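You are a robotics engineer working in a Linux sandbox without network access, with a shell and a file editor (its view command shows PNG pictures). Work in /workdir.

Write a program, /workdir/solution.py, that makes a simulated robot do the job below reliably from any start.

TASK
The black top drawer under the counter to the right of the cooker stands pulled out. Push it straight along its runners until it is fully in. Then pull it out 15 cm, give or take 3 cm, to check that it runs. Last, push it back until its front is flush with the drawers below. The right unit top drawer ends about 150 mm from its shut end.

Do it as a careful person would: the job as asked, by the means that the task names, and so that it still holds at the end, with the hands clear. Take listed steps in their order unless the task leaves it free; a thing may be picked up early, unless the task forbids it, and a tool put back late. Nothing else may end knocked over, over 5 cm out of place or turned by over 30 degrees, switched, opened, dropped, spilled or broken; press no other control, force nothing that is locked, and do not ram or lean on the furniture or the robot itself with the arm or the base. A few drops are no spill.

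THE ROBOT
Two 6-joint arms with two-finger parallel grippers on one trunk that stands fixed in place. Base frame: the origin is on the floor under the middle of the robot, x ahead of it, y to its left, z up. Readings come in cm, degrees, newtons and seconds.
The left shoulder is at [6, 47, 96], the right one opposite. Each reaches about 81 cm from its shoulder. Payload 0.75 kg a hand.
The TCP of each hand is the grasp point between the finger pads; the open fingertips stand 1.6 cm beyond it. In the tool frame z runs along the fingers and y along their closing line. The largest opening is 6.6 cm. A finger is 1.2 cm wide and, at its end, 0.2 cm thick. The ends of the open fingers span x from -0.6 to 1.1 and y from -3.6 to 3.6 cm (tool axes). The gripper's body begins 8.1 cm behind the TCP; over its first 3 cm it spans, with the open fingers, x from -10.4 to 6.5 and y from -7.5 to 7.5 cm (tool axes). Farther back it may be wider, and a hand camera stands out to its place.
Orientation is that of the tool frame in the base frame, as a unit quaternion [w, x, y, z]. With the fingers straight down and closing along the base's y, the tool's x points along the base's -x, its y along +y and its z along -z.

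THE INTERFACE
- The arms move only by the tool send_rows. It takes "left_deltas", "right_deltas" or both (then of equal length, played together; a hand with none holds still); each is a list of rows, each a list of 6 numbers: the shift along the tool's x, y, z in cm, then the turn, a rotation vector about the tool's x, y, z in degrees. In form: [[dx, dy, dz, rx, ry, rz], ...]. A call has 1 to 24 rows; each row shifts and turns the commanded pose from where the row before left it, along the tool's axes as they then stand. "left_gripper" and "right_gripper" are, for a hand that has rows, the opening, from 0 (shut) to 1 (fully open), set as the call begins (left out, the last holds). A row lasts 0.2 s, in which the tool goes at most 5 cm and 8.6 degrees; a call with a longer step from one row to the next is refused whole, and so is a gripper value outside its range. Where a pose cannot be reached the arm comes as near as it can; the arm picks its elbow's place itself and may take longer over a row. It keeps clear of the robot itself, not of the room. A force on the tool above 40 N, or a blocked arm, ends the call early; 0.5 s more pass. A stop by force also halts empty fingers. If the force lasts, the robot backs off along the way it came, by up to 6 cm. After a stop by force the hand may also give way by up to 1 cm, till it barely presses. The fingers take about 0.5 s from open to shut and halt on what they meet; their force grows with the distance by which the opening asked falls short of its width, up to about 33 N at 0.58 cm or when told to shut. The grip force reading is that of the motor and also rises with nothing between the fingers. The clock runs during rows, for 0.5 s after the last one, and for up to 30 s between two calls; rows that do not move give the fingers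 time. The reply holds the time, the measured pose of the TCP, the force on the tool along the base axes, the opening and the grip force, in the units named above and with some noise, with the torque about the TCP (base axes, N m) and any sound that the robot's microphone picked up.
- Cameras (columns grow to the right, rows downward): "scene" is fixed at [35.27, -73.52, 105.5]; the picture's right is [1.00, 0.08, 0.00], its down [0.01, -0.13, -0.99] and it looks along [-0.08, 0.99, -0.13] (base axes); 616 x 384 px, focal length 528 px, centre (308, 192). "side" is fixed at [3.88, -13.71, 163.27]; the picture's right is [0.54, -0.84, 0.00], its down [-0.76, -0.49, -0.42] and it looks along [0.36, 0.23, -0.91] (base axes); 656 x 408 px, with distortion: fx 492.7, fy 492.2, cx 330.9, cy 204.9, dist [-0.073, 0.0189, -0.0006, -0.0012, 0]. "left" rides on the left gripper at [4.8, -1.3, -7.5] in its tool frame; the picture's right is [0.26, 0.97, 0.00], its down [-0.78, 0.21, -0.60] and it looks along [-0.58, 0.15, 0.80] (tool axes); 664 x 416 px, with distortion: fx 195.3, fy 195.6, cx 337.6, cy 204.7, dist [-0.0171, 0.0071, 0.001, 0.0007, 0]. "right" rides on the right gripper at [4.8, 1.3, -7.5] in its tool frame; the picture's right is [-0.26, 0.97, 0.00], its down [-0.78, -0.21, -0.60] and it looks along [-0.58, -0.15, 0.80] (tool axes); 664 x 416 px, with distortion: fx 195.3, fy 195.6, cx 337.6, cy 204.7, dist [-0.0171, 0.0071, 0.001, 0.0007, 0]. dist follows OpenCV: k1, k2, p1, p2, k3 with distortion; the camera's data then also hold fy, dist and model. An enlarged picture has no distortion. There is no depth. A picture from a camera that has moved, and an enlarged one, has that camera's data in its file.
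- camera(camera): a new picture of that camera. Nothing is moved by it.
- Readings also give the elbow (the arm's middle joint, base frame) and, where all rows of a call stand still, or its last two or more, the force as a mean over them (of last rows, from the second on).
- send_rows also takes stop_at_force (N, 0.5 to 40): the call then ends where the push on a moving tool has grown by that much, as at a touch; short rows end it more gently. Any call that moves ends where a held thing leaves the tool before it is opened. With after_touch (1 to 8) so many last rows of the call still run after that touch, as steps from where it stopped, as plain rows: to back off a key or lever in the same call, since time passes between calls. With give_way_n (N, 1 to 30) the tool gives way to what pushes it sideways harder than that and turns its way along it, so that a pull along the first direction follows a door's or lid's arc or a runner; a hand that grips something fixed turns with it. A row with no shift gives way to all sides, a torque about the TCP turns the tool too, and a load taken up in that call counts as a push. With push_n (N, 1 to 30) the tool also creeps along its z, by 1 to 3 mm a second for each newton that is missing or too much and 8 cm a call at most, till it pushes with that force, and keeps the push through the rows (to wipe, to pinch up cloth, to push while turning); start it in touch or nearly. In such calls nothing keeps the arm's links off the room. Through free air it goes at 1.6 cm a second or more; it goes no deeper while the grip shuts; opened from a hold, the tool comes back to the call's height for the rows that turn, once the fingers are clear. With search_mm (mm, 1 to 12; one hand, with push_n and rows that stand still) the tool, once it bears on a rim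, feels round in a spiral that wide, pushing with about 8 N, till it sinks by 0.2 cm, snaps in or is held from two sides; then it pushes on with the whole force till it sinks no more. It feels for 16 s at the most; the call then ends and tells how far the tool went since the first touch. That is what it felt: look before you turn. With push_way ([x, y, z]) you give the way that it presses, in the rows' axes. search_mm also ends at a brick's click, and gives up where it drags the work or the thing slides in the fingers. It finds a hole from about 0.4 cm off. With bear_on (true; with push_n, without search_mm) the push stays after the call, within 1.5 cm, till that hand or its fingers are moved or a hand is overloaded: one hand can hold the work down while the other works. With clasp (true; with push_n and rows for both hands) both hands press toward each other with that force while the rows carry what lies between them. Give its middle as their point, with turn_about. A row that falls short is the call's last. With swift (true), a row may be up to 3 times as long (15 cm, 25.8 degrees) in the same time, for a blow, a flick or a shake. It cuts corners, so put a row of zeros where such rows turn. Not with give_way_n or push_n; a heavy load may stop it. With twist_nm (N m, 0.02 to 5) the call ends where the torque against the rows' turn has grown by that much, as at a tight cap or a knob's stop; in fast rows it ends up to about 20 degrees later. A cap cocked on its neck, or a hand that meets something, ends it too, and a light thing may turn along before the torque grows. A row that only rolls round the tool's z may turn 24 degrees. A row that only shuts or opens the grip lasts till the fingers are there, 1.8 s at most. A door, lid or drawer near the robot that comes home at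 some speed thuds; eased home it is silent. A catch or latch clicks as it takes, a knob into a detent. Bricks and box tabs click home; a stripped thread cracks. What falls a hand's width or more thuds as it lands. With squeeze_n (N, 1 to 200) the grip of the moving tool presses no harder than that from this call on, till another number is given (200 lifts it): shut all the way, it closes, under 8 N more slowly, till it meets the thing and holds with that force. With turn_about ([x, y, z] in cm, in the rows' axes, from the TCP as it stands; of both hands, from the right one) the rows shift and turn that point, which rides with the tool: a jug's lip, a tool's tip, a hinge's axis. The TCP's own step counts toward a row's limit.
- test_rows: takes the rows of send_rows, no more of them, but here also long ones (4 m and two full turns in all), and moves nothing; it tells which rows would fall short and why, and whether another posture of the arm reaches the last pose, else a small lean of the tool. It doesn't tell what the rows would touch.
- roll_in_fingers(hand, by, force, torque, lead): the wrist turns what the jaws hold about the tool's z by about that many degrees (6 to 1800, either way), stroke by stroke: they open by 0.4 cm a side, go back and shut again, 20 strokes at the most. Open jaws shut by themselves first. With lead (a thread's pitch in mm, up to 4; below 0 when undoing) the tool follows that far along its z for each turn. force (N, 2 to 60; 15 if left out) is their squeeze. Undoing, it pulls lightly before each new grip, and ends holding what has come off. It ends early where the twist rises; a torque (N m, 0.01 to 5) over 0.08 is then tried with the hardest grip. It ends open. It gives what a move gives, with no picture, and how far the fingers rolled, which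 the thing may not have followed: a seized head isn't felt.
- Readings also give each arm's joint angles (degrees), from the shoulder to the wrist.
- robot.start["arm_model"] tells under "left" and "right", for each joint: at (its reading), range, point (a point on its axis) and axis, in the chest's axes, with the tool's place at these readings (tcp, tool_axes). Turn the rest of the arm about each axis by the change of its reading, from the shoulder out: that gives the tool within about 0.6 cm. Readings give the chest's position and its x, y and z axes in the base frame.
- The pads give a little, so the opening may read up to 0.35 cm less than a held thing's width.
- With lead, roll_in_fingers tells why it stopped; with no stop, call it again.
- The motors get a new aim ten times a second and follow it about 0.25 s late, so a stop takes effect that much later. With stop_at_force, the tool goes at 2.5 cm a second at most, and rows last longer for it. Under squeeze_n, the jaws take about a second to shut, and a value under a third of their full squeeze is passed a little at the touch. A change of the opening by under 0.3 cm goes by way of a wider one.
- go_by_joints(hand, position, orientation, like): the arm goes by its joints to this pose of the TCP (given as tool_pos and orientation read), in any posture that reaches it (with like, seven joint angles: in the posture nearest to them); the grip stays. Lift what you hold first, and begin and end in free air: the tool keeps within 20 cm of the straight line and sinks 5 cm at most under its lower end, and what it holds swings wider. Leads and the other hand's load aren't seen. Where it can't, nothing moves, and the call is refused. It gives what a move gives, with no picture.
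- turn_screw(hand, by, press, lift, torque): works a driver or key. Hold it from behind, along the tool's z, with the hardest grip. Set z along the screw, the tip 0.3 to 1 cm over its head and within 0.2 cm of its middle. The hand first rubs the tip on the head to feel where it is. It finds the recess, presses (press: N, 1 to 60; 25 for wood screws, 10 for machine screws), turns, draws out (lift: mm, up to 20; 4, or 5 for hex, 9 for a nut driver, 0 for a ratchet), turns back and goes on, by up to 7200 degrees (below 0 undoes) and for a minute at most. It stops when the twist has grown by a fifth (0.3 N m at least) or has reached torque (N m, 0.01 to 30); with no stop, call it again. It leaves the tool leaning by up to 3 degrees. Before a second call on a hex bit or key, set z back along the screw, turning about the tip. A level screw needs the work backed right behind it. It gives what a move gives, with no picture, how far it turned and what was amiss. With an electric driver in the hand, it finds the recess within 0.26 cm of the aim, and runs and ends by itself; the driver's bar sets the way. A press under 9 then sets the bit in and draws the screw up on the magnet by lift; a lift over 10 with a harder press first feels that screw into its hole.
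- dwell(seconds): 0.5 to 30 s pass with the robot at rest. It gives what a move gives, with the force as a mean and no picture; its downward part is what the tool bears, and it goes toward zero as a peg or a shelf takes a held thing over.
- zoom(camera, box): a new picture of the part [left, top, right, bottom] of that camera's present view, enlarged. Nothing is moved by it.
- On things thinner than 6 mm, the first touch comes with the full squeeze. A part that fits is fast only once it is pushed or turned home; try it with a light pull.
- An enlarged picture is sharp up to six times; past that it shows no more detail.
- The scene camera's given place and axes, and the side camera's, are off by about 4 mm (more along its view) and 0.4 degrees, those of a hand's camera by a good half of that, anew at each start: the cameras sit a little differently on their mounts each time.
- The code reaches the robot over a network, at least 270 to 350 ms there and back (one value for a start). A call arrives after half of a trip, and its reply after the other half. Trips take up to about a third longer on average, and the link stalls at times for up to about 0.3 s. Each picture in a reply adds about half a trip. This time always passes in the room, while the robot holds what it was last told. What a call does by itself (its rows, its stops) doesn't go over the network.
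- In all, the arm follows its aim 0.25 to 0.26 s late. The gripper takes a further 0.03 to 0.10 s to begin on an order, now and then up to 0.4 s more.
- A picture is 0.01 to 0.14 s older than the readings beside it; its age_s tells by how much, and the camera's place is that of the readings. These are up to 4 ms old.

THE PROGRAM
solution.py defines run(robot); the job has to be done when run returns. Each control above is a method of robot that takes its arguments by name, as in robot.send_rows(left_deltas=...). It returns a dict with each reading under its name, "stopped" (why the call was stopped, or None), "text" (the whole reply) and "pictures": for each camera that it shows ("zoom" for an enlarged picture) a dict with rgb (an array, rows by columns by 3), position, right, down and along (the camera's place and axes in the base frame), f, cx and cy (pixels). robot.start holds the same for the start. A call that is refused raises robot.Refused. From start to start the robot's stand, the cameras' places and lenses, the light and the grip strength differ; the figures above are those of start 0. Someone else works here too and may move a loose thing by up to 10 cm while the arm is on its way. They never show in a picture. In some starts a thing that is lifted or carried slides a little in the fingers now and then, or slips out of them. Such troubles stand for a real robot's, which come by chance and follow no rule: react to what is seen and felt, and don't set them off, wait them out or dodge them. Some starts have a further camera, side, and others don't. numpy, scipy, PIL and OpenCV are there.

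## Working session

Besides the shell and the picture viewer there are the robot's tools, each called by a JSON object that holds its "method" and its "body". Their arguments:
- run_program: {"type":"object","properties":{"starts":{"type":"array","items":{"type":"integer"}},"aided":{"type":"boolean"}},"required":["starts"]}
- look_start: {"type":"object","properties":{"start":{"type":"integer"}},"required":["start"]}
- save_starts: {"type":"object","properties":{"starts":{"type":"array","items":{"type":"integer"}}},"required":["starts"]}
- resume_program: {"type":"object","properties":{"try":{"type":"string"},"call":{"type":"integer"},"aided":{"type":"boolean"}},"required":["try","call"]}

Start 0 reads:
t: 0.0
left_tool_pos: [26.46, 11.96, 107.0]
left_orientation: [-0.003, 0.0, 1.0, 0.005]
left_force: [0.1, 0.4, -0.5]
left_wrist_torque: [-0.07, -0.02, 0.01]
left_opening: 6.59
left_finger_force: 0.0
left_joint angles: [59.7, 9.6, 0.0, 75.8, 0.0, 95.2, 59.7]
left_elbow: [11.49, 37.6, 124.59]
right_tool_pos: [32.78, -13.39, 102.64]
right_orientation: [-0.003, 0.0, 1.0, -0.004]
right_force: [0.1, 0.6, 0.3]
right_wrist_torque: [0.01, -0.02, 0.01]
right_opening: 6.59
right_finger_force: 0.1
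right_joint angles: [51.5, 14.4, 0.0, 77.5, 0.0, 88.8, 51.4]
right_elbow: [14.21, -36.7, 123.6]
chest position: [-0.0, -0.01, 96.01]
chest axes: [[1.0, -0.0002, 0.0], [0.0002, 1.0, 0.0], [0.0, 0.0, 1.0]]
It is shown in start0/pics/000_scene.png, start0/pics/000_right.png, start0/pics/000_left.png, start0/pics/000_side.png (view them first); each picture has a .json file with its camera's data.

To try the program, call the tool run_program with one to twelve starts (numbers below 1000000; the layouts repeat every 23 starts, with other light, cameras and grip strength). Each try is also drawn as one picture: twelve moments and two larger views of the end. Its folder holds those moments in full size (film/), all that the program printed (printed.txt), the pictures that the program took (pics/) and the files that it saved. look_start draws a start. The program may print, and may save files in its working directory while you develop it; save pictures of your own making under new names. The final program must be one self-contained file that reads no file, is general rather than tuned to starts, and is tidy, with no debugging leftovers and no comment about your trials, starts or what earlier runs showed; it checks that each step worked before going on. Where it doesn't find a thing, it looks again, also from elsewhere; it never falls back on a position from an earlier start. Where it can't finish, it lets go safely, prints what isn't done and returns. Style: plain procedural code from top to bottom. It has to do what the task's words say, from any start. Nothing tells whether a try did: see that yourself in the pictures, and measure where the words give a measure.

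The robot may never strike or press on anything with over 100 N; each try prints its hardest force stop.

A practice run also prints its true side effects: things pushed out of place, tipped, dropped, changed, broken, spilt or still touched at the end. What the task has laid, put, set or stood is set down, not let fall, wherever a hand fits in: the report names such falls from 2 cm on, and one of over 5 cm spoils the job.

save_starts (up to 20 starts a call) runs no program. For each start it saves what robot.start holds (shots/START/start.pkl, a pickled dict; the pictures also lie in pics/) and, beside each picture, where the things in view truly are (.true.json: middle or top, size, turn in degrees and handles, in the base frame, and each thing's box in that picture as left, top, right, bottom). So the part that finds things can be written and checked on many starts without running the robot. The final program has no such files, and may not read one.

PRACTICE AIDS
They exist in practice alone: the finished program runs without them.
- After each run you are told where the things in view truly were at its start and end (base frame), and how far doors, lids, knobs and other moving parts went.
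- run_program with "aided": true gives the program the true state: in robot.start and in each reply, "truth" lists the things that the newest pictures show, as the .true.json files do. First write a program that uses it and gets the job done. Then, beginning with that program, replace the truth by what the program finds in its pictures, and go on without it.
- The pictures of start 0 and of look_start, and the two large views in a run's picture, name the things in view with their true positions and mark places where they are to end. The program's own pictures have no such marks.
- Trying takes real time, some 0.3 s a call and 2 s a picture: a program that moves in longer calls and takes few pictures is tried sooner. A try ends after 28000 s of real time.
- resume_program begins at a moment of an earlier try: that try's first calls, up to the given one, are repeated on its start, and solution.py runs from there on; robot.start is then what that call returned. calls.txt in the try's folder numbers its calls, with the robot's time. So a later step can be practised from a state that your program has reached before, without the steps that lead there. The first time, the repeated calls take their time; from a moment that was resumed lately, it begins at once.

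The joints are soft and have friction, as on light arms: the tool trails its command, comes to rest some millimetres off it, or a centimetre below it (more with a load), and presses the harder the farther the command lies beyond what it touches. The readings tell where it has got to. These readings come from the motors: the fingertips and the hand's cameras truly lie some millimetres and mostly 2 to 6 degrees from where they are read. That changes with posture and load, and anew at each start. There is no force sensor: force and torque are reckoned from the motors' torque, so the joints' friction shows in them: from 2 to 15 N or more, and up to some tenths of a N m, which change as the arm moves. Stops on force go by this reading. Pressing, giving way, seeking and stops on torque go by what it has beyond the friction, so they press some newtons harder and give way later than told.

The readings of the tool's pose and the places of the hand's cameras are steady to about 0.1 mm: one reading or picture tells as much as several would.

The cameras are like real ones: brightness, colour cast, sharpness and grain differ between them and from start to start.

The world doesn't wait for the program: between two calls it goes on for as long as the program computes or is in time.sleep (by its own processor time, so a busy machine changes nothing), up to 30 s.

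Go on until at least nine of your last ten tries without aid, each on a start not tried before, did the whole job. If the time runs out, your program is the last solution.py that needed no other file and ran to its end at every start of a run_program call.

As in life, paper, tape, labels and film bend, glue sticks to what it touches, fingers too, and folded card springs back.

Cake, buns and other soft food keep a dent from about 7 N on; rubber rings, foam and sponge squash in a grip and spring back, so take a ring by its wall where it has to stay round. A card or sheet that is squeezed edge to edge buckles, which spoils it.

```bash
cd /workdir; ls -laR . | head -50; cat start0/pics/*.json
```

```text
.:
total 16
drwxr-xr-x  4 agent agent 4096 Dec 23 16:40 .
drwxr-xr-x 22 root  root  4096 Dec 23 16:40 ..
drwxr-xr-x  2 agent agent 4096 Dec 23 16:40 pics
drwxr-xr-x  3 agent agent 4096 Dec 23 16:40 start0

./pics:
total 8
drwxr-xr-x 2 agent agent 4096 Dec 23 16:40 .
drwxr-xr-x 4 agent agent 4096 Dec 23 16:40 ..

./start0:
total 12
drwxr-xr-x 3 agent agent 4096 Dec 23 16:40 .
drwxr-xr-x 4 agent agent 4096 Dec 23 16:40 ..
drwxr-xr-x 2 agent agent 4096 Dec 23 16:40 pics

./start0/pics:
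total 1552
drwxr-xr-x 2 agent agent   4096 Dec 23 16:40 .
drwxr-xr-x 3 agent agent   4096 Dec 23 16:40 ..
-rw-r--r-- 1 agent agent    272 Jan  1  1970 000_left.json
-rw-r--r-- 1 agent agent 412437 Jan  1  1970 000_left.png
-rw-r--r-- 1 agent agent    275 Jan  1  1970 000_right.json
-rw-r--r-- 1 agent agent 372615 Jan  1  1970 000_right.png
-rw-r--r-- 1 agent agent    194 Jan  1  1970 000_scene.json
-rw-r--r-- 1 agent agent 336410 Jan  1  1970 000_scene.png
-rw-r--r-- 1 agent agent    274 Jan  1  1970 000_side.json
-rw-r--r-- 1 agent agent 435372 Jan  1  1970 000_side.png
{"position": [21.74, 10.58, 114.61], "right": [-0.2535, 0.9672, 0.0116], "down": [0.7795, 0.1972, 0.5946], "along": [0.5728, 0.1598, -0.8039], "f": 195.3, "cx": 337.6, "cy": 204.7, "fy": 195.6, "dist": [-0.0171, 0.0071, 0.001, 0.0007, 0], "model": "radial", "age_s": 0.04}{"position": [28.0, -12.04, 110.17], "right": [0.2576, 0.9663, -0.0096], "down": [0.7793, -0.2018, 0.5931], "along": [0.5712, -0.1602, -0.8051], "f": 195.3, "cx": 337.6, "cy": 204.7, "fy": 195.6, "dist": [-0.0171, 0.0071, 0.001, 0.0007, 0], "model": "radial", "age_s": 0.041}{"position": [35.27, -73.52, 105.5], "right": [0.9966, 0.0826, 0.0], "down": [0.0107, -0.1293, -0.9915], "along": [-0.0819, 0.9882, -0.1298], "f": 527.5, "cx": 308.0, "cy": 192.0, "age_s": 0.05}{"position": [3.88, -13.71, 163.27], "right": [0.5365, -0.8439, 0.0], "down": [-0.7639, -0.4856, -0.4249], "along": [0.3586, 0.228, -0.9052], "f": 492.7, "cx": 330.9, "cy": 204.9, "fy": 492.2, "dist": [-0.073, 0.0189, -0.0006, -0.0012, 0], "model": "radial", "age_s": 0.034}
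```

View /workdir/start0/pics/000_scene.png

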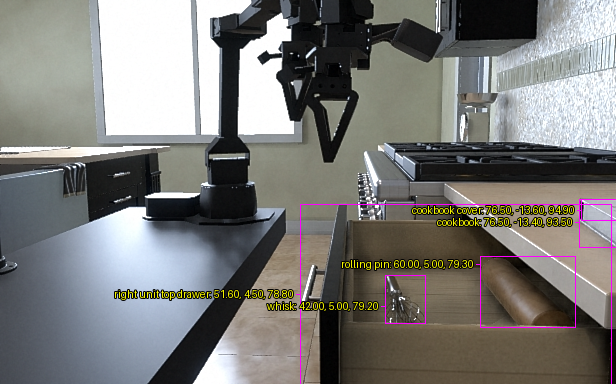

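View /workdir/start0/pics/000_right.png

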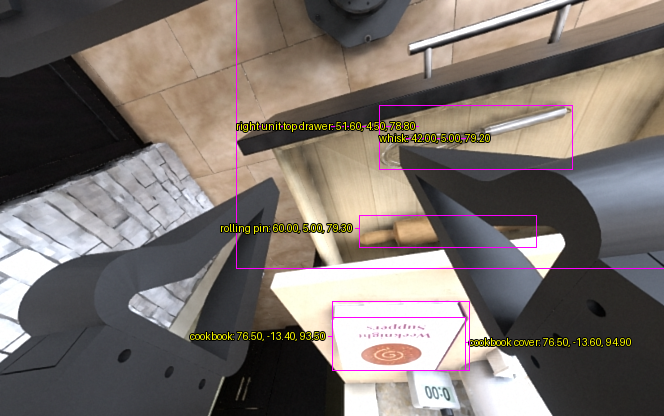

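View /workdir/start0/pics/000_left.png

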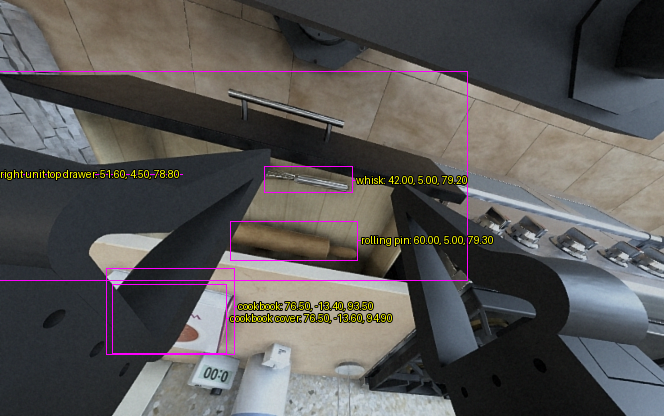

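View /workdir/start0/pics/000_side.png

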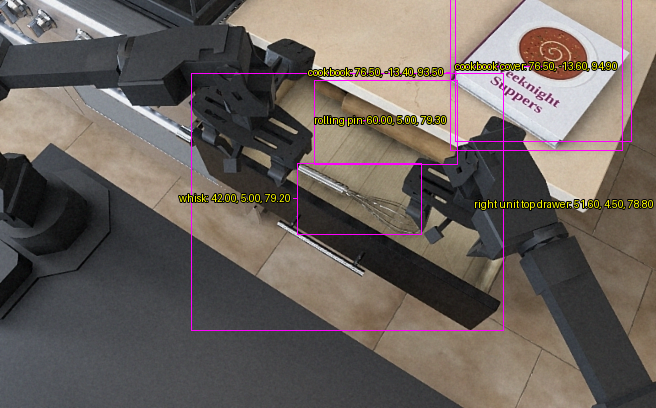

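{"method": "save_starts", "body": {"starts": [0,1,2,3,4,5,6,7,8,9,10,11]}}

```text
shots/0: start.pkl, pics/000_scene.true.json, pics/000_right.true.json, pics/000_left.true.json, pics/000_side.true.json
shots/1: start.pkl, pics/000_scene.true.json, pics/000_right.true.json, pics/000_left.true.json, pics/000_side.true.json
shots/2: start.pkl, pics/000_scene.true.json, pics/000_right.true.json, pics/000_left.true.json, pics/000_side.true.json
shots/3: start.pkl, pics/000_scene.true.json, pics/000_right.true.json, pics/000_left.true.json, pics/000_side.true.json
shots/4: start.pkl, pics/000_scene.true.json, pics/000_right.true.json, pics/000_left.true.json, pics/000_side.true.json
shots/5: start.pkl, pics/000_scene.true.json, pics/000_right.true.json, pics/000_left.true.json, pics/000_side.true.json
shots/6: start.pkl, pics/000_scene.true.json, pics/000_right.true.json, pics/000_left.true.json, pics/000_side.true.json
shots/7: start.pkl, pics/000_scene.true.json, pics/000_right.true.json, pics/000_left.true.json, pics/000_side.true.json
shots/8: start.pkl, pics/000_scene.true.json, pics/000_right.true.json, pics/000_left.true.json, pics/000_side.true.json
shots/9: start.pkl, pics/000_scene.true.json, pics/000_right.true.json, pics/000_left.true.json, pics/000_side.true.json
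shots/10: start.pkl, pics/000_scene.true.json, pics/000_right.true.json, pics/000_left.true.json, pics/000_side.true.json
shots/11: start.pkl, pics/000_scene.true.json, pics/000_right.true.json, pics/000_left.true.json, pics/000_side.true.json
```

```bash
cd /workdir; ls -R . | head -60; nproc; python3 -c "import cv2, scipy, numpy; print(cv2.__version__, scipy.__version__, numpy.__version__)"
```

```text
.:
pics
shots
start0

./pics:

./shots:
0
1
10
11
2
3
4
5
6
7
8
9

./shots/0:
pics
start.pkl

./shots/0/pics:
000_left.json
000_left.png
000_left.true.json
000_right.json
000_right.png
000_right.true.json
000_scene.json
000_scene.png
000_scene.true.json
000_side.json
000_side.png
000_side.true.json

./shots/1:
pics
start.pkl

./shots/1/pics:
000_left.json
000_left.png
000_left.true.json
000_right.json
000_right.png
000_right.true.json
000_scene.json
000_scene.png
000_scene.true.json
000_side.json
000_side.png
000_side.true.json

./shots/10:
pics
start.pkl
2
4.12.0 1.16.1 2.3.5
```

{"method": "save_starts", "body": {"starts": [12,13,14,15,16,17,18,19,20,21,22]}}

```text
shots/12: start.pkl, pics/000_scene.true.json, pics/000_right.true.json, pics/000_left.true.json, pics/000_side.true.json
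shots/13: start.pkl, pics/000_scene.true.json, pics/000_right.true.json, pics/000_left.true.json, pics/000_side.true.json
shots/14: start.pkl, pics/000_scene.true.json, pics/000_right.true.json, pics/000_left.true.json, pics/000_side.true.json
shots/15: start.pkl, pics/000_scene.true.json, pics/000_right.true.json, pics/000_left.true.json, pics/000_side.true.json
shots/16: start.pkl, pics/000_scene.true.json, pics/000_right.true.json, pics/000_left.true.json, pics/000_side.true.json
shots/17: start.pkl, pics/000_scene.true.json, pics/000_right.true.json, pics/000_left.true.json, pics/000_side.true.json
shots/18: start.pkl, pics/000_scene.true.json, pics/000_right.true.json, pics/000_left.true.json, pics/000_side.true.json
shots/19: start.pkl, pics/000_scene.true.json, pics/000_right.true.json, pics/000_left.true.json, pics/000_side.true.json
shots/20: start.pkl, pics/000_scene.true.json, pics/000_right.true.json, pics/000_left.true.json, pics/000_side.true.json
shots/21: start.pkl, pics/000_scene.true.json, pics/000_right.true.json, pics/000_left.true.json, pics/000_side.true.json
shots/22: start.pkl, pics/000_scene.true.json, pics/000_right.true.json, pics/000_left.true.json, pics/000_side.true.json
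```

```bash
cd /workdir; cat shots/0/pics/000_scene.true.json; echo; cat shots/0/pics/000_left.true.json; echo; python3 -c "
import pickle
s=pickle.load(open('shots/0/start.pkl','rb'))
for k,v in s.items():
    if k=='pictures':
        for c,p in v.items(): print(c,{a:(b if a!='rgb' else b.shape) for a,b in p.items()})
    else: print(k,':',v)
"
```

```text
{"time_s": 0.0, "things": [{"name": "right unit top drawer", "centre": [51.6, 4.5, 78.8], "handles": [[28.6, 4.5, 80.9]], "moves": "slides", "axis": [-1.0, 0.0, 0.0], "now": 25.0, "shut_open": [0.0, 38.5], "box": [300, 204, 611, 384]}, {"name": "whisk", "centre": [42.0, 5.0, 79.2], "size": [28.9, 5.6, 5.3], "yaw": -90.0, "tilt": 0, "foot_top_z": [76.5, 81.8], "handles": [[41.8, 13.0, 77.9]], "box": [385, 275, 425, 323]}, {"name": "rolling pin", "centre": [60.0, 5.0, 79.3], "size": [42.0, 5.5, 5.5], "yaw": -90.0, "tilt": 0, "foot_top_z": [76.5, 82.0], "handles": [[60.0, 22.0, 79.3], [60.0, -12.0, 79.3]], "box": [480, 256, 575, 327]}, {"name": "cookbook cover", "centre": [76.5, -13.6, 94.9], "handles": [[74.8, -24.2, 94.9]], "moves": "turns", "axis": [-0.99, 0.16, 0.0], "pivot": [78.2, -2.8, 94.9], "now": -0.0, "shut_open": [0.0, 185.0], "box": [581, 199, 616, 220]}, {"name": "cookbook", "centre": [76.5, -13.4, 93.5], "size": [22.3, 26.0, 3.0], "yaw": -99.0, "tilt": 0, "foot_top_z": [92.0, 95.0], "box": [579, 199, 616, 247]}]}
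{"time_s": 0.0, "things": [{"name": "right unit top drawer", "centre": [51.6, 4.5, 78.8], "handles": [[28.6, 4.5, 80.9]], "moves": "slides", "axis": [-1.0, 0.0, 0.0], "now": 25.0, "shut_open": [0.0, 38.5], "box": [-4, 71, 467, 280]}, {"name": "whisk", "centre": [42.0, 5.0, 79.2], "size": [28.9, 5.6, 5.3], "yaw": -90.0, "tilt": 0, "foot_top_z": [76.5, 81.8], "handles": [[41.8, 13.0, 77.9]], "box": [264, 166, 352, 192]}, {"name": "rolling pin", "centre": [60.0, 5.0, 79.3], "size": [42.0, 5.5, 5.5], "yaw": -90.0, "tilt": 0, "foot_top_z": [76.5, 82.0], "handles": [[60.0, 22.0, 79.3], [60.0, -12.0, 79.3]], "box": [230, 221, 357, 260]}, {"name": "cookbook cover", "centre": [76.5, -13.6, 94.9], "handles": [[74.8, -24.2, 94.9]], "moves": "turns", "axis": [-0.99, 0.16, 0.0], "pivot": [78.2, -2.8, 94.9], "now": -0.0, "shut_open": [0.0, 185.0], "box": [112, 284, 226, 353]}, {"name": "cookbook", "centre": [76.5, -13.4, 93.5], "size": [22.3, 26.0, 3.0], "yaw": -99.0, "tilt": 0, "foot_top_z": [92.0, 95.0], "box": [106, 268, 234, 354]}]}
stopped : None
text : t: 0.0
left_tool_pos: [26.46, 11.96, 107.0]
left_orientation: [-0.003, 0.0, 1.0, 0.005]
left_force: [0.1, 0.4, -0.5]
left_wrist_torque: [-0.07, -0.02, 0.01]
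left_opening: 6.59
left_finger_force: 0.0
left_joint angles: [59.7, 9.6, 0.0, 75.8, 0.0, 95.2, 59.7]
left_elbow: [11.49, 37.6, 124.59]
right_tool_pos: [32.78, -13.39, 102.64]
right_orientation: [-0.003, 0.0, 1.0, -0.004]
right_force: [0.1, 0.6, 0.3]
right_wrist_torque: [0.01, -0.02, 0.01]
right_opening: 6.59
right_finger_force: 0.1
right_joint angles: [51.5, 14.4, 0.0, 77.5, 0.0, 88.8, 51.4]
right_elbow: [14.21, -36.7, 123.6]
chest position: [-0.0, -0.01, 96.01]
chest axes: [[1.0, -0.0002, 0.0], [0.0002, 1.0, 0.0], [0.0, 0.0, 1.0]]
t : 0.0
left_tool_pos : [26.46, 11.96, 107.0]
left_orientation : [-0.003, 0.0, 1.0, 0.005]
left_force : [0.1, 0.4, -0.5]
left_wrist_torque : [-0.07, -0.02, 0.01]
left_opening : 6.59
left_finger_force : 0.0
left_joint angles : [59.7, 9.6, 0.0, 75.8, 0.0, 95.2, 59.7]
left_elbow : [11.49, 37.6, 124.59]
right_tool_pos : [32.78, -13.39, 102.64]
right_orientation : [-0.003, 0.0, 1.0, -0.004]
right_force : [0.1, 0.6, 0.3]
right_wrist_torque : [0.01, -0.02, 0.01]
right_opening : 6.59
right_finger_force : 0.1
right_joint angles : [51.5, 14.4, 0.0, 77.5, 0.0, 88.8, 51.4]
right_elbow : [14.21, -36.7, 123.6]
chest position : [-0.0, -0.01, 96.01]
chest axes : [[1.0, -0.0002, 0.0], [0.0002, 1.0, 0.0], [0.0, 0.0, 1.0]]
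scene {'position': array([ 35.27, -73.52, 105.5 ]), 'right': array([0.9966, 0.0826, 0.    ]), 'down': array([ 0.0107, -0.1293, -0.9915]), 'along': array([-0.0819,  0.9882, -0.1298]), 'f': 527.5, 'cx': 308.0, 'cy': 192.0, 'age_s': 0.05, 'rgb': (384, 616, 3)}
right {'position': array([ 28.  , -12.04, 110.17]), 'right': array([ 0.2576,  0.9663, -0.0096]), 'down': array([ 0.7793, -0.2018,  0.5931]), 'along': array([ 0.5712, -0.1602, -0.8051]), 'f': 195.3, 'cx': 337.6, 'cy': 204.7, 'fy': 195.6, 'dist': array([-0.0171,  0.0071,  0.001 ,  0.0007,  0.    ]), 'model': 'radial', 'age_s': 0.041, 'rgb': (416, 664, 3)}
left {'position': array([ 21.74,  10.58, 114.61]), 'right': array([-0.2535,  0.9672,  0.0116]), 'down': array([0.7795, 0.1972, 0.5946]), 'along': array([ 0.5728,  0.1598, -0.8039]), 'f': 195.3, 'cx': 337.6, 'cy': 204.7, 'fy': 195.6, 'dist': array([-0.0171,  0.0071,  0.001 ,  0.0007,  0.    ]), 'model': 'radial', 'age_s': 0.04, 'rgb': (416, 664, 3)}
side {'position': array([  3.88, -13.71, 163.27]), 'right': array([ 0.5365, -0.8439,  0.    ]), 'down': array([-0.7639, -0.4856, -0.4249]), 'along': array([ 0.3586,  0.228 , -0.9052]), 'f': 492.7, 'cx': 330.9, 'cy': 204.9, 'fy': 492.2, 'dist': array([-0.073 ,  0.0189, -0.0006, -0.0012,  0.    ]), 'model': 'radial', 'age_s': 0.034, 'rgb': (408, 656, 3)}
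arm_model : {'left': {'at': [59.73, 9.65, 0.0, 75.78, 0.0, 95.23, 59.65], 'range': [[-175.0, 175.0], [-104.0, 70.0], [0.0, 0.0], [2.0, 178.0], [-175.0, 175.0], [-105.0, 126.0], [-175.0, 175.0]], 'point': [[6.0, 47.0, -4.81], [6.0, 47.0, 0.0], [6.0, 47.0, 0.0], [11.49, 37.59, 28.58], [21.54, 20.37, 30.17], [26.57, 11.76, 30.97], [26.51, 11.86, 20.5]], 'axis': [[0.0, 0.0, -1.0], [0.8637, 0.5041, 0.0], [0.0, 0.0, 0.0], [0.8637, 0.5041, 0.0], [-0.5025, 0.8609, -0.0797], [0.8637, 0.5041, 0.0001], [0.0057, -0.01, 0.9999]], 'slides': [False, False, False, False, False, False, False], 'tcp': [26.46, 11.96, 11.0], 'tool_axes': [[-1.0, 0.0006, 0.0049], [0.0006, 1.0, 0.01], [-0.0049, 0.01, -0.9999]]}, 'right': {'at': [51.46, 14.37, 0.0, 77.46, -0.01, 88.81, 51.4], 'range': [[-175.0, 175.0], [-104.0, 70.0], [0.0, 0.0], [2.0, 178.0], [-175.0, 175.0], [-105.0, 126.0], [-175.0, 175.0]], 'point': [[6.0, -47.0, -4.8], [6.0, -47.0, 0.0], [6.0, -47.0, 0.0], [14.23, -36.67, 27.58], [26.69, -21.03, 26.95], [32.91, -13.21, 26.63], [32.84, -13.3, 16.15]], 'axis': [[0.0, 0.0, 1.0], [-0.7822, 0.6231, 0.0], [0.0, 0.0, 0.0], [-0.7822, 0.6231, 0.0], [0.6227, 0.7818, -0.0319], [-0.7822, 0.6231, -0.0001], [-0.0068, -0.0088, -0.9999]], 'slides': [False, False, False, False, False, False, False], 'tcp': [32.79, -13.39, 6.65], 'tool_axes': [[-1.0, -0.0003, 0.006], [-0.0003, 1.0, -0.0088], [-0.006, -0.0088, -0.9999]]}}
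```

```bash
cd /workdir; python3 -c "
import pickle, json, os, numpy as np
from PIL import Image
for i in range(23):
    s=pickle.load(open(f'shots/{i}/start.pkl','rb'))
    th={}
    for c in s['pictures']:
        for t in json.load(open(f'shots/{i}/pics/000_{c}.true.json'))['things']: th[t['name']]=t
    d=th['right unit top drawer']
    print(i,d['centre'],d['handles'],d['axis'],d['now'],d['shut_open'],'L',s['left_tool_pos'],'R',s['right_tool_pos'],s['chest position'],list(s['pictures']))
    print('     ',{k:v['centre'] for k,v in th.items() if k!='right unit top drawer'})
    print('     ',s['pictures']['scene']['position'],s['pictures']['scene']['along'],s['pictures']['scene']['f'], s['pictures'].get('side',{}).get('position'), s['arm_model']['left']['point'][1], s['left_orientation'], s['right_orientation'])
for c in ['scene','side','left','right']:
  for k in range(2):
    W=Image.new('RGB',(664*3,416*4))
    for j,i in enumerate(range(12*k,min(23,12*k+12))):
        p=f'shots/{i}/pics/000_{c}.png'
        if os.path.exists(p): W.paste(Image.open(p),((j%3)*664,(j//3)*416))
    W.save(f'm_{c}{k}.png')
"
```

```text
0 [51.6, 4.5, 78.8] [[28.6, 4.5, 80.9]] [-1.0, 0.0, 0.0] 25.0 [0.0, 38.5] L [26.46, 11.96, 107.0] R [32.78, -13.39, 102.64] [-0.0, -0.01, 96.01] ['scene', 'right', 'left', 'side']
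      {'whisk': [42.0, 5.0, 79.2], 'rolling pin': [60.0, 5.0, 79.3], 'cookbook cover': [76.5, -13.6, 94.9], 'cookbook': [76.5, -13.4, 93.5]}
      [ 35.27 -73.52 105.5 ] [-0.0819  0.9882 -0.1298] 527.5 [  3.88 -13.71 163.27] [6.0, 47.0, 0.0] [-0.003, 0.0, 1.0, 0.005] [-0.003, 0.0, 1.0, -0.004]
1 [51.6, -5.5, 78.8] [[28.6, -5.5, 80.9]] [-1.0, 0.0, 0.0] 25.0 [0.0, 38.5] L [33.78, 10.62, 102.26] R [37.57, -18.27, 101.29] [-0.01, 0.01, 96.0] ['scene', 'right', 'left', 'side']
      {'whisk': [42.0, -5.0, 79.2], 'rolling pin': [60.0, -5.0, 79.3], 'right back burner knob': [39.6, 42.0, 80.7], 'cookbook cover': [76.5, -23.6, 94.9], 'cookbook': [76.5, -23.4, 93.5]}
      [ 19.6   66.91 110.66] [ 0.1051 -0.9755 -0.1932] 527.5 [ 13.32 -13.9  165.92] [6.0, 47.0, 0.0] [-0.003, 0.001, 1.0, 0.004] [-0.006, 0.0, 1.0, -0.004]
2 [51.6, -0.5, 78.8] [[28.6, -0.5, 80.9]] [-1.0, 0.0, 0.0] 25.0 [0.0, 38.5] L [32.61, 13.97, 101.92] R [39.2, -14.45, 96.89] [0.01, -0.01, 96.01] ['scene', 'right', 'left', 'side']
      {'whisk': [42.0, 0.0, 79.2], 'rolling pin': [60.0, 0.0, 79.3], 'cookbook cover': [76.5, -18.6, 94.9], 'cookbook': [76.5, -18.4, 93.5], 'right back burner knob': [39.6, 47.0, 80.7]}
      [ 34.83  67.1  122.38] [-0.0773 -0.9286 -0.363 ] 527.5 [ 10.41   3.88 165.87] [6.0, 47.0, 0.0] [-0.003, 0.0, 1.0, 0.005] [-0.005, -0.001, 1.0, -0.005]
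3 [51.6, 4.5, 78.8] [[28.6, 4.5, 80.9]] [-1.0, 0.0, 0.0] 25.0 [0.0, 38.5] L [31.6, 16.1, 106.66] R [38.81, -15.41, 96.95] [-0.0, 0.01, 96.0] ['scene', 'right', 'left', 'side']
      {'whisk': [42.0, 5.0, 79.2], 'rolling pin': [60.0, 5.0, 79.3], 'cookbook cover': [76.5, -13.6, 94.9], 'cookbook': [76.5, -13.4, 93.5], 'right back burner knob': [39.6, 52.0, 80.7]}
      [ 56.65  64.95 116.29] [-0.349  -0.8818 -0.3172] 527.5 [  9.25 -14.2  164.36] [6.0, 47.0, 0.0] [-0.002, 0.0, 1.0, 0.004] [-0.005, -0.001, 1.0, -0.003]
4 [51.6, -5.5, 78.8] [[28.6, -5.5, 80.9]] [-1.0, 0.0, 0.0] 25.0 [0.0, 38.5] L [28.5, 5.56, 105.45] R [42.87, -29.79, 100.76] [0.0, -0.01, 96.0] ['scene', 'right', 'left', 'side']
      {'whisk': [42.0, -5.0, 79.2], 'cookbook cover': [76.5, -23.6, 94.9], 'cookbook': [76.5, -23.4, 93.5], 'rolling pin': [60.0, -5.0, 79.3]}
      [ 27.4   56.1  123.25] [ 0.0085 -0.901  -0.4338] 527.5 [ 18.89  -9.45 168.45] [6.0, 47.0, 0.0] [-0.004, 0.001, 1.0, 0.006] [-0.004, -0.001, 1.0, -0.002]
5 [51.6, -0.5, 78.8] [[28.6, -0.5, 80.9]] [-1.0, 0.0, 0.0] 25.0 [0.0, 38.5] L [33.16, 12.38, 102.19] R [32.5, -14.06, 103.88] [-0.0, 0.01, 95.99] ['scene', 'right', 'left', 'side']
      {'whisk': [42.0, 0.0, 79.2], 'rolling pin': [60.0, 0.0, 79.3], 'right back burner knob': [39.6, 47.0, 80.7], 'cookbook cover': [76.5, -18.6, 94.9]}
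      [ 29.52 -73.26 108.91] [-0.0107  0.9839 -0.1784] 527.5 [ 10.15   5.65 165.59] [6.0, 47.0, 0.0] [-0.004, 0.0, 1.0, 0.005] [-0.004, -0.001, 1.0, -0.005]
6 [51.6, 4.5, 78.8] [[28.6, 4.5, 80.9]] [-1.0, 0.0, 0.0] 25.0 [0.0, 38.5] L [30.85, 17.44, 107.2] R [27.52, -9.18, 105.68] [-0.01, 0.01, 96.01] ['scene', 'right', 'left', 'side']
      {'whisk': [42.0, 5.0, 79.2], 'rolling pin': [60.0, 5.0, 79.3], 'right back burner knob': [39.6, 52.0, 80.7]}
      [ 56.56  67.71 119.3 ] [-0.3322 -0.87   -0.3643] 527.5 [1.000e-01 1.017e+01 1.622e+02] [6.0, 47.0, 0.0] [-0.003, 0.001, 1.0, 0.005] [-0.004, 0.001, 1.0, -0.005]
7 [51.6, -5.5, 78.8] [[28.6, -5.5, 80.9]] [-1.0, 0.0, 0.0] 25.0 [0.0, 38.5] L [34.29, 8.72, 99.77] R [36.43, -20.55, 102.84] [-0.01, 0.0, 95.99] ['scene', 'right', 'left', 'side']
      {'whisk': [42.0, -5.0, 79.2], 'rolling pin': [60.0, -5.0, 79.3], 'right back burner knob': [39.5, 42.0, 80.7], 'cookbook cover': [76.5, -23.6, 94.9], 'cookbook': [76.5, -23.4, 93.5]}
      [ 37.44  66.54 105.47] [-0.1156 -0.9833 -0.1405] 527.5 [ 11.48   0.5  165.92] [6.0, 47.0, 0.0] [-0.004, 0.0, 1.0, 0.006] [-0.004, -0.001, 1.0, -0.004]
8 [51.6, -0.5, 78.8] [[28.6, -0.5, 80.9]] [-1.0, 0.0, 0.0] 25.0 [0.0, 38.5] L [25.93, 13.06, 109.99] R [31.81, -15.53, 105.14] [-0.02, -0.01, 96.0] ['scene', 'right', 'left', 'side']
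      {'whisk': [42.0, 0.0, 79.2], 'rolling pin': [60.0, 0.0, 79.3]}
      [ 55.68 -64.25 120.37] [-0.3306  0.8761 -0.3508] 527.5 [ 5.7310e+01 -7.0000e-02  1.6243e+02] [6.0, 47.0, 0.0] [-0.003, 0.001, 1.0, 0.005] [-0.003, 0.0, 1.0, -0.005]
9 [51.6, 4.5, 78.8] [[28.6, 4.5, 80.9]] [-1.0, 0.0, 0.0] 25.0 [0.0, 38.5] L [34.62, 23.51, 105.68] R [33.85, -10.28, 100.18] [0.01, -0.0, 96.0] ['scene', 'right', 'left', 'side']
      {'whisk': [42.0, 5.0, 79.2], 'rolling pin': [60.0, 5.0, 79.3], 'right back burner knob': [39.6, 52.0, 80.7], 'cookbook cover': [76.5, -13.6, 94.9], 'cookbook': [76.5, -13.4, 93.5]}
      [ 48.94 -59.35 120.13] [-0.2589  0.8864 -0.3838] 527.5 [  7.56  22.62 163.28] [6.0, 47.0, 0.0] [-0.004, 0.001, 1.0, 0.003] [-0.003, -0.001, 1.0, -0.004]
10 [51.6, -5.5, 78.8] [[28.6, -5.5, 80.9]] [-1.0, 0.0, 0.0] 25.0 [0.0, 38.5] L [33.96, 9.96, 101.09] R [40.92, -28.25, 101.3] [0.0, 0.0, 96.01] ['scene', 'right', 'left', 'side']
      {'whisk': [42.0, -5.0, 79.2], 'cookbook cover': [76.5, -23.6, 94.9], 'cookbook': [76.5, -23.4, 93.5], 'rolling pin': [60.0, -5.0, 79.3], 'right back burner knob': [39.6, 42.0, 80.7]}
      [ 35.89  59.26 119.47] [-0.101  -0.9344 -0.3417] 527.5 [ 19.    -6.42 167.78] [6.0, 47.0, 0.0] [-0.004, 0.001, 1.0, 0.006] [-0.005, -0.001, 1.0, -0.002]
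11 [51.6, -0.5, 78.8] [[28.6, -0.5, 80.9]] [-1.0, 0.0, 0.0] 25.0 [0.0, 38.5] L [26.99, 10.76, 106.91] R [33.28, -12.17, 104.03] [0.0, -0.01, 95.98] ['scene', 'right', 'left', 'side']
      {'whisk': [42.0, 0.0, 79.2], 'rolling pin': [60.0, 0.0, 79.3]}
      [ 45.98 -66.81 120.39] [-0.2101  0.9034 -0.3737] 527.5 [  6.84   2.1  164.94] [6.0, 47.0, 0.0] [-0.003, 0.001, 1.0, 0.006] [-0.003, -0.001, 1.0, -0.005]
12 [51.6, 4.5, 78.8] [[28.6, 4.5, 80.9]] [-1.0, 0.0, 0.0] 25.0 [0.0, 38.5] L [26.55, 11.71, 107.66] R [28.24, -6.55, 105.66] [0.02, -0.0, 96.0] ['scene', 'right', 'left', 'side']
      {'whisk': [42.0, 5.0, 79.2], 'rolling pin': [60.0, 5.0, 79.3]}
      [ 56.86  66.78 115.06] [-0.3467 -0.8907 -0.294 ] 527.5 [ -3.2   -5.59 198.23] [6.0, 47.0, 0.0] [-0.003, 0.0, 1.0, 0.005] [-0.003, -0.001, 1.0, -0.004]
13 [51.6, -5.5, 78.8] [[28.6, -5.5, 80.9]] [-1.0, 0.0, 0.0] 25.0 [0.0, 38.5] L [34.22, 8.98, 99.71] R [35.17, -22.58, 107.09] [0.0, -0.02, 96.01] ['scene', 'right', 'left', 'side']
      {'whisk': [42.0, -5.0, 79.2], 'rolling pin': [60.0, -5.0, 79.3], 'right back burner knob': [39.6, 42.0, 80.7], 'cookbook cover': [76.5, -23.6, 94.9], 'cookbook': [76.5, -23.4, 93.5]}
      [ 36.14 -78.84 108.67] [-0.0819  0.9808 -0.1772] 527.5 [  4.77 -19.2  163.22] [6.0, 47.0, 0.0] [-0.003, 0.001, 1.0, 0.006] [-0.004, 0.0, 1.0, -0.002]
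14 [51.6, -0.5, 78.8] [[28.6, -0.5, 80.9]] [-1.0, 0.0, 0.0] 25.0 [0.0, 38.5] L [39.02, 14.95, 97.0] R [33.07, -12.62, 101.06] [0.0, 0.01, 96.01] ['scene', 'right', 'left', 'side']
      {'whisk': [42.0, 0.0, 79.2], 'rolling pin': [60.0, 0.0, 79.3], 'right back burner knob': [39.5, 47.0, 80.7], 'cookbook cover': [76.5, -18.6, 94.9], 'cookbook': [76.5, -18.4, 93.5], 'right front burner knob': [39.5, 56.5, 80.7]}
      [ 35.49 -65.72 124.19] [-0.0852  0.9146 -0.3953] 527.5 [ 11.28   7.18 166.  ] [6.0, 47.0, 0.0] [-0.004, 0.001, 1.0, 0.004] [-0.004, -0.001, 1.0, -0.005]
15 [51.6, -0.5, 78.8] [[28.6, -0.5, 80.9]] [-1.0, 0.0, 0.0] 25.0 [0.0, 38.5] L [31.61, 16.0, 109.18] R [31.55, -16.07, 108.43] [0.01, 0.0, 96.01] ['scene', 'right', 'left', 'side']
      {'whisk': [42.0, 0.0, 79.2], 'right back burner knob': [39.6, 47.0, 80.7], 'rolling pin': [60.0, 0.0, 79.3]}
      [ 46.96 -65.83 121.02] [-0.2254  0.9054 -0.3597] 527.5 [  1.4    0.4  163.06] [6.0, 47.0, 0.0] [-0.004, 0.001, 1.0, 0.004] [-0.004, 0.0, 1.0, -0.003]
16 [51.6, -0.5, 78.8] [[28.6, -0.5, 80.9]] [-1.0, 0.0, 0.0] 25.0 [0.0, 38.5] L [38.64, 16.01, 97.04] R [32.47, -14.16, 103.62] [-0.01, 0.01, 96.0] ['scene', 'right', 'left', 'side']
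      {'whisk': [42.0, 0.0, 79.2], 'rolling pin': [60.0, 0.0, 79.3], 'right back burner knob': [39.5, 47.0, 80.7], 'right front burner knob': [39.5, 56.5, 80.7]}
      [ 34.64 105.05 124.36] [-0.0528 -0.9633 -0.2631] 527.5 [ -5.37  15.84 196.8 ] [6.0, 47.0, 0.0] [-0.004, 0.0, 1.0, 0.004] [-0.003, -0.002, 1.0, -0.004]
17 [51.6, -0.5, 78.8] [[28.6, -0.5, 80.9]] [-1.0, 0.0, 0.0] 25.0 [0.0, 38.5] L [31.35, 16.58, 104.15] R [32.52, -13.91, 102.07] [-0.01, -0.02, 96.01] ['scene', 'right', 'left', 'side']
      {'whisk': [42.0, 0.0, 79.2], 'rolling pin': [60.0, 0.0, 79.3], 'right back burner knob': [39.6, 47.0, 80.7], 'cookbook cover': [76.5, -18.6, 94.9]}
      [ 53.12  69.42 110.82] [-0.2922 -0.924  -0.2468] 527.5 [ 59.8    4.45 198.8 ] [6.0, 47.0, 0.0] [-0.003, 0.001, 1.0, 0.005] [-0.004, -0.001, 1.0, -0.004]
18 [51.6, -0.5, 78.8] [[28.6, -0.5, 80.9]] [-1.0, 0.0, 0.0] 25.0 [0.0, 38.5] L [31.87, 15.48, 102.08] R [31.32, -16.56, 109.66] [0.01, -0.01, 96.0] ['scene', 'right', 'left', 'side']
      {'whisk': [42.0, 0.0, 79.2], 'rolling pin': [60.0, 0.0, 79.3], 'right back burner knob': [39.6, 47.0, 80.7]}
      [ 36.08 -72.43 110.94] [-0.0894  0.9661 -0.242 ] 527.5 [ 16.49   4.26 167.08] [6.0, 47.0, 0.0] [-0.003, 0.0, 1.0, 0.005] [-0.003, -0.001, 1.0, -0.003]
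19 [51.6, -0.5, 78.8] [[28.6, -0.5, 80.9]] [-1.0, 0.0, 0.0] 25.0 [0.0, 38.5] L [32.61, 13.95, 102.04] R [27.16, -10.21, 107.82] [0.01, -0.01, 96.0] ['scene', 'right', 'left', 'side']
      {'whisk': [42.0, 0.0, 79.2], 'rolling pin': [60.0, 0.0, 79.3], 'right back burner knob': [39.5, 47.0, 80.7]}
      [ 46.61 -65.41 118.36] [-0.2223  0.9074 -0.3566] 527.5 [ 10.55   6.23 165.98] [6.0, 47.0, 0.0] [-0.003, 0.0, 1.0, 0.004] [-0.004, 0.0, 1.0, -0.005]
20 [51.6, -0.5, 78.8] [[28.6, -0.5, 80.9]] [-1.0, 0.0, 0.0] 25.0 [0.0, 38.5] L [32.97, 13.02, 99.24] R [37.15, -19.17, 100.26] [-0.0, -0.01, 96.02] ['scene', 'right', 'left', 'side']
      {'whisk': [42.0, 0.0, 79.2], 'rolling pin': [60.0, 0.0, 79.3], 'right back burner knob': [39.6, 47.0, 80.7], 'cookbook cover': [76.5, -18.6, 94.9], 'cookbook': [76.5, -18.4, 93.5]}
      [ 31.09  68.26 112.08] [-0.0322 -0.9727 -0.2298] 527.5 [ 15.31   5.2  166.72] [6.0, 47.0, 0.0] [-0.004, 0.001, 1.0, 0.004] [-0.004, -0.001, 1.0, -0.004]
21 [51.6, -0.5, 78.8] [[28.6, -0.5, 80.9]] [-1.0, 0.0, 0.0] 25.0 [0.0, 38.5] L [31.54, 16.14, 108.21] R [33.2, -12.24, 104.89] [0.0, -0.01, 96.01] ['scene', 'right', 'left', 'side']
      {'whisk': [42.0, 0.0, 79.2], 'rolling pin': [60.0, 0.0, 79.3], 'right back burner knob': [39.6, 47.0, 80.7], 'cookbook cover': [76.5, -18.6, 94.9]}
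      [ 34.84 -68.69 113.74] [-0.0776  0.9637 -0.2553] 527.5 [ 15.4    7.86 166.95] [6.0, 47.0, 0.0] [-0.003, 0.0, 1.0, 0.004] [-0.004, 0.0, 1.0, -0.004]
22 [51.6, -0.5, 78.8] [[28.6, -0.5, 80.9]] [-1.0, 0.0, 0.0] 25.0 [0.0, 38.5] L [31.31, 16.59, 109.87] R [26.09, -12.68, 107.55] [0.01, 0.0, 95.99] ['scene', 'right', 'left', 'side']
      {'whisk': [42.0, 0.0, 79.2], 'right back burner knob': [39.6, 47.0, 80.7]}
      [ 19.45 -67.46 116.02] [ 0.1141  0.9439 -0.3098] 527.5 [ 15.42  18.92 165.26] [6.0, 47.0, 0.0] [-0.003, 0.001, 1.0, 0.003] [-0.003, 0.0, 1.0, -0.005]
```

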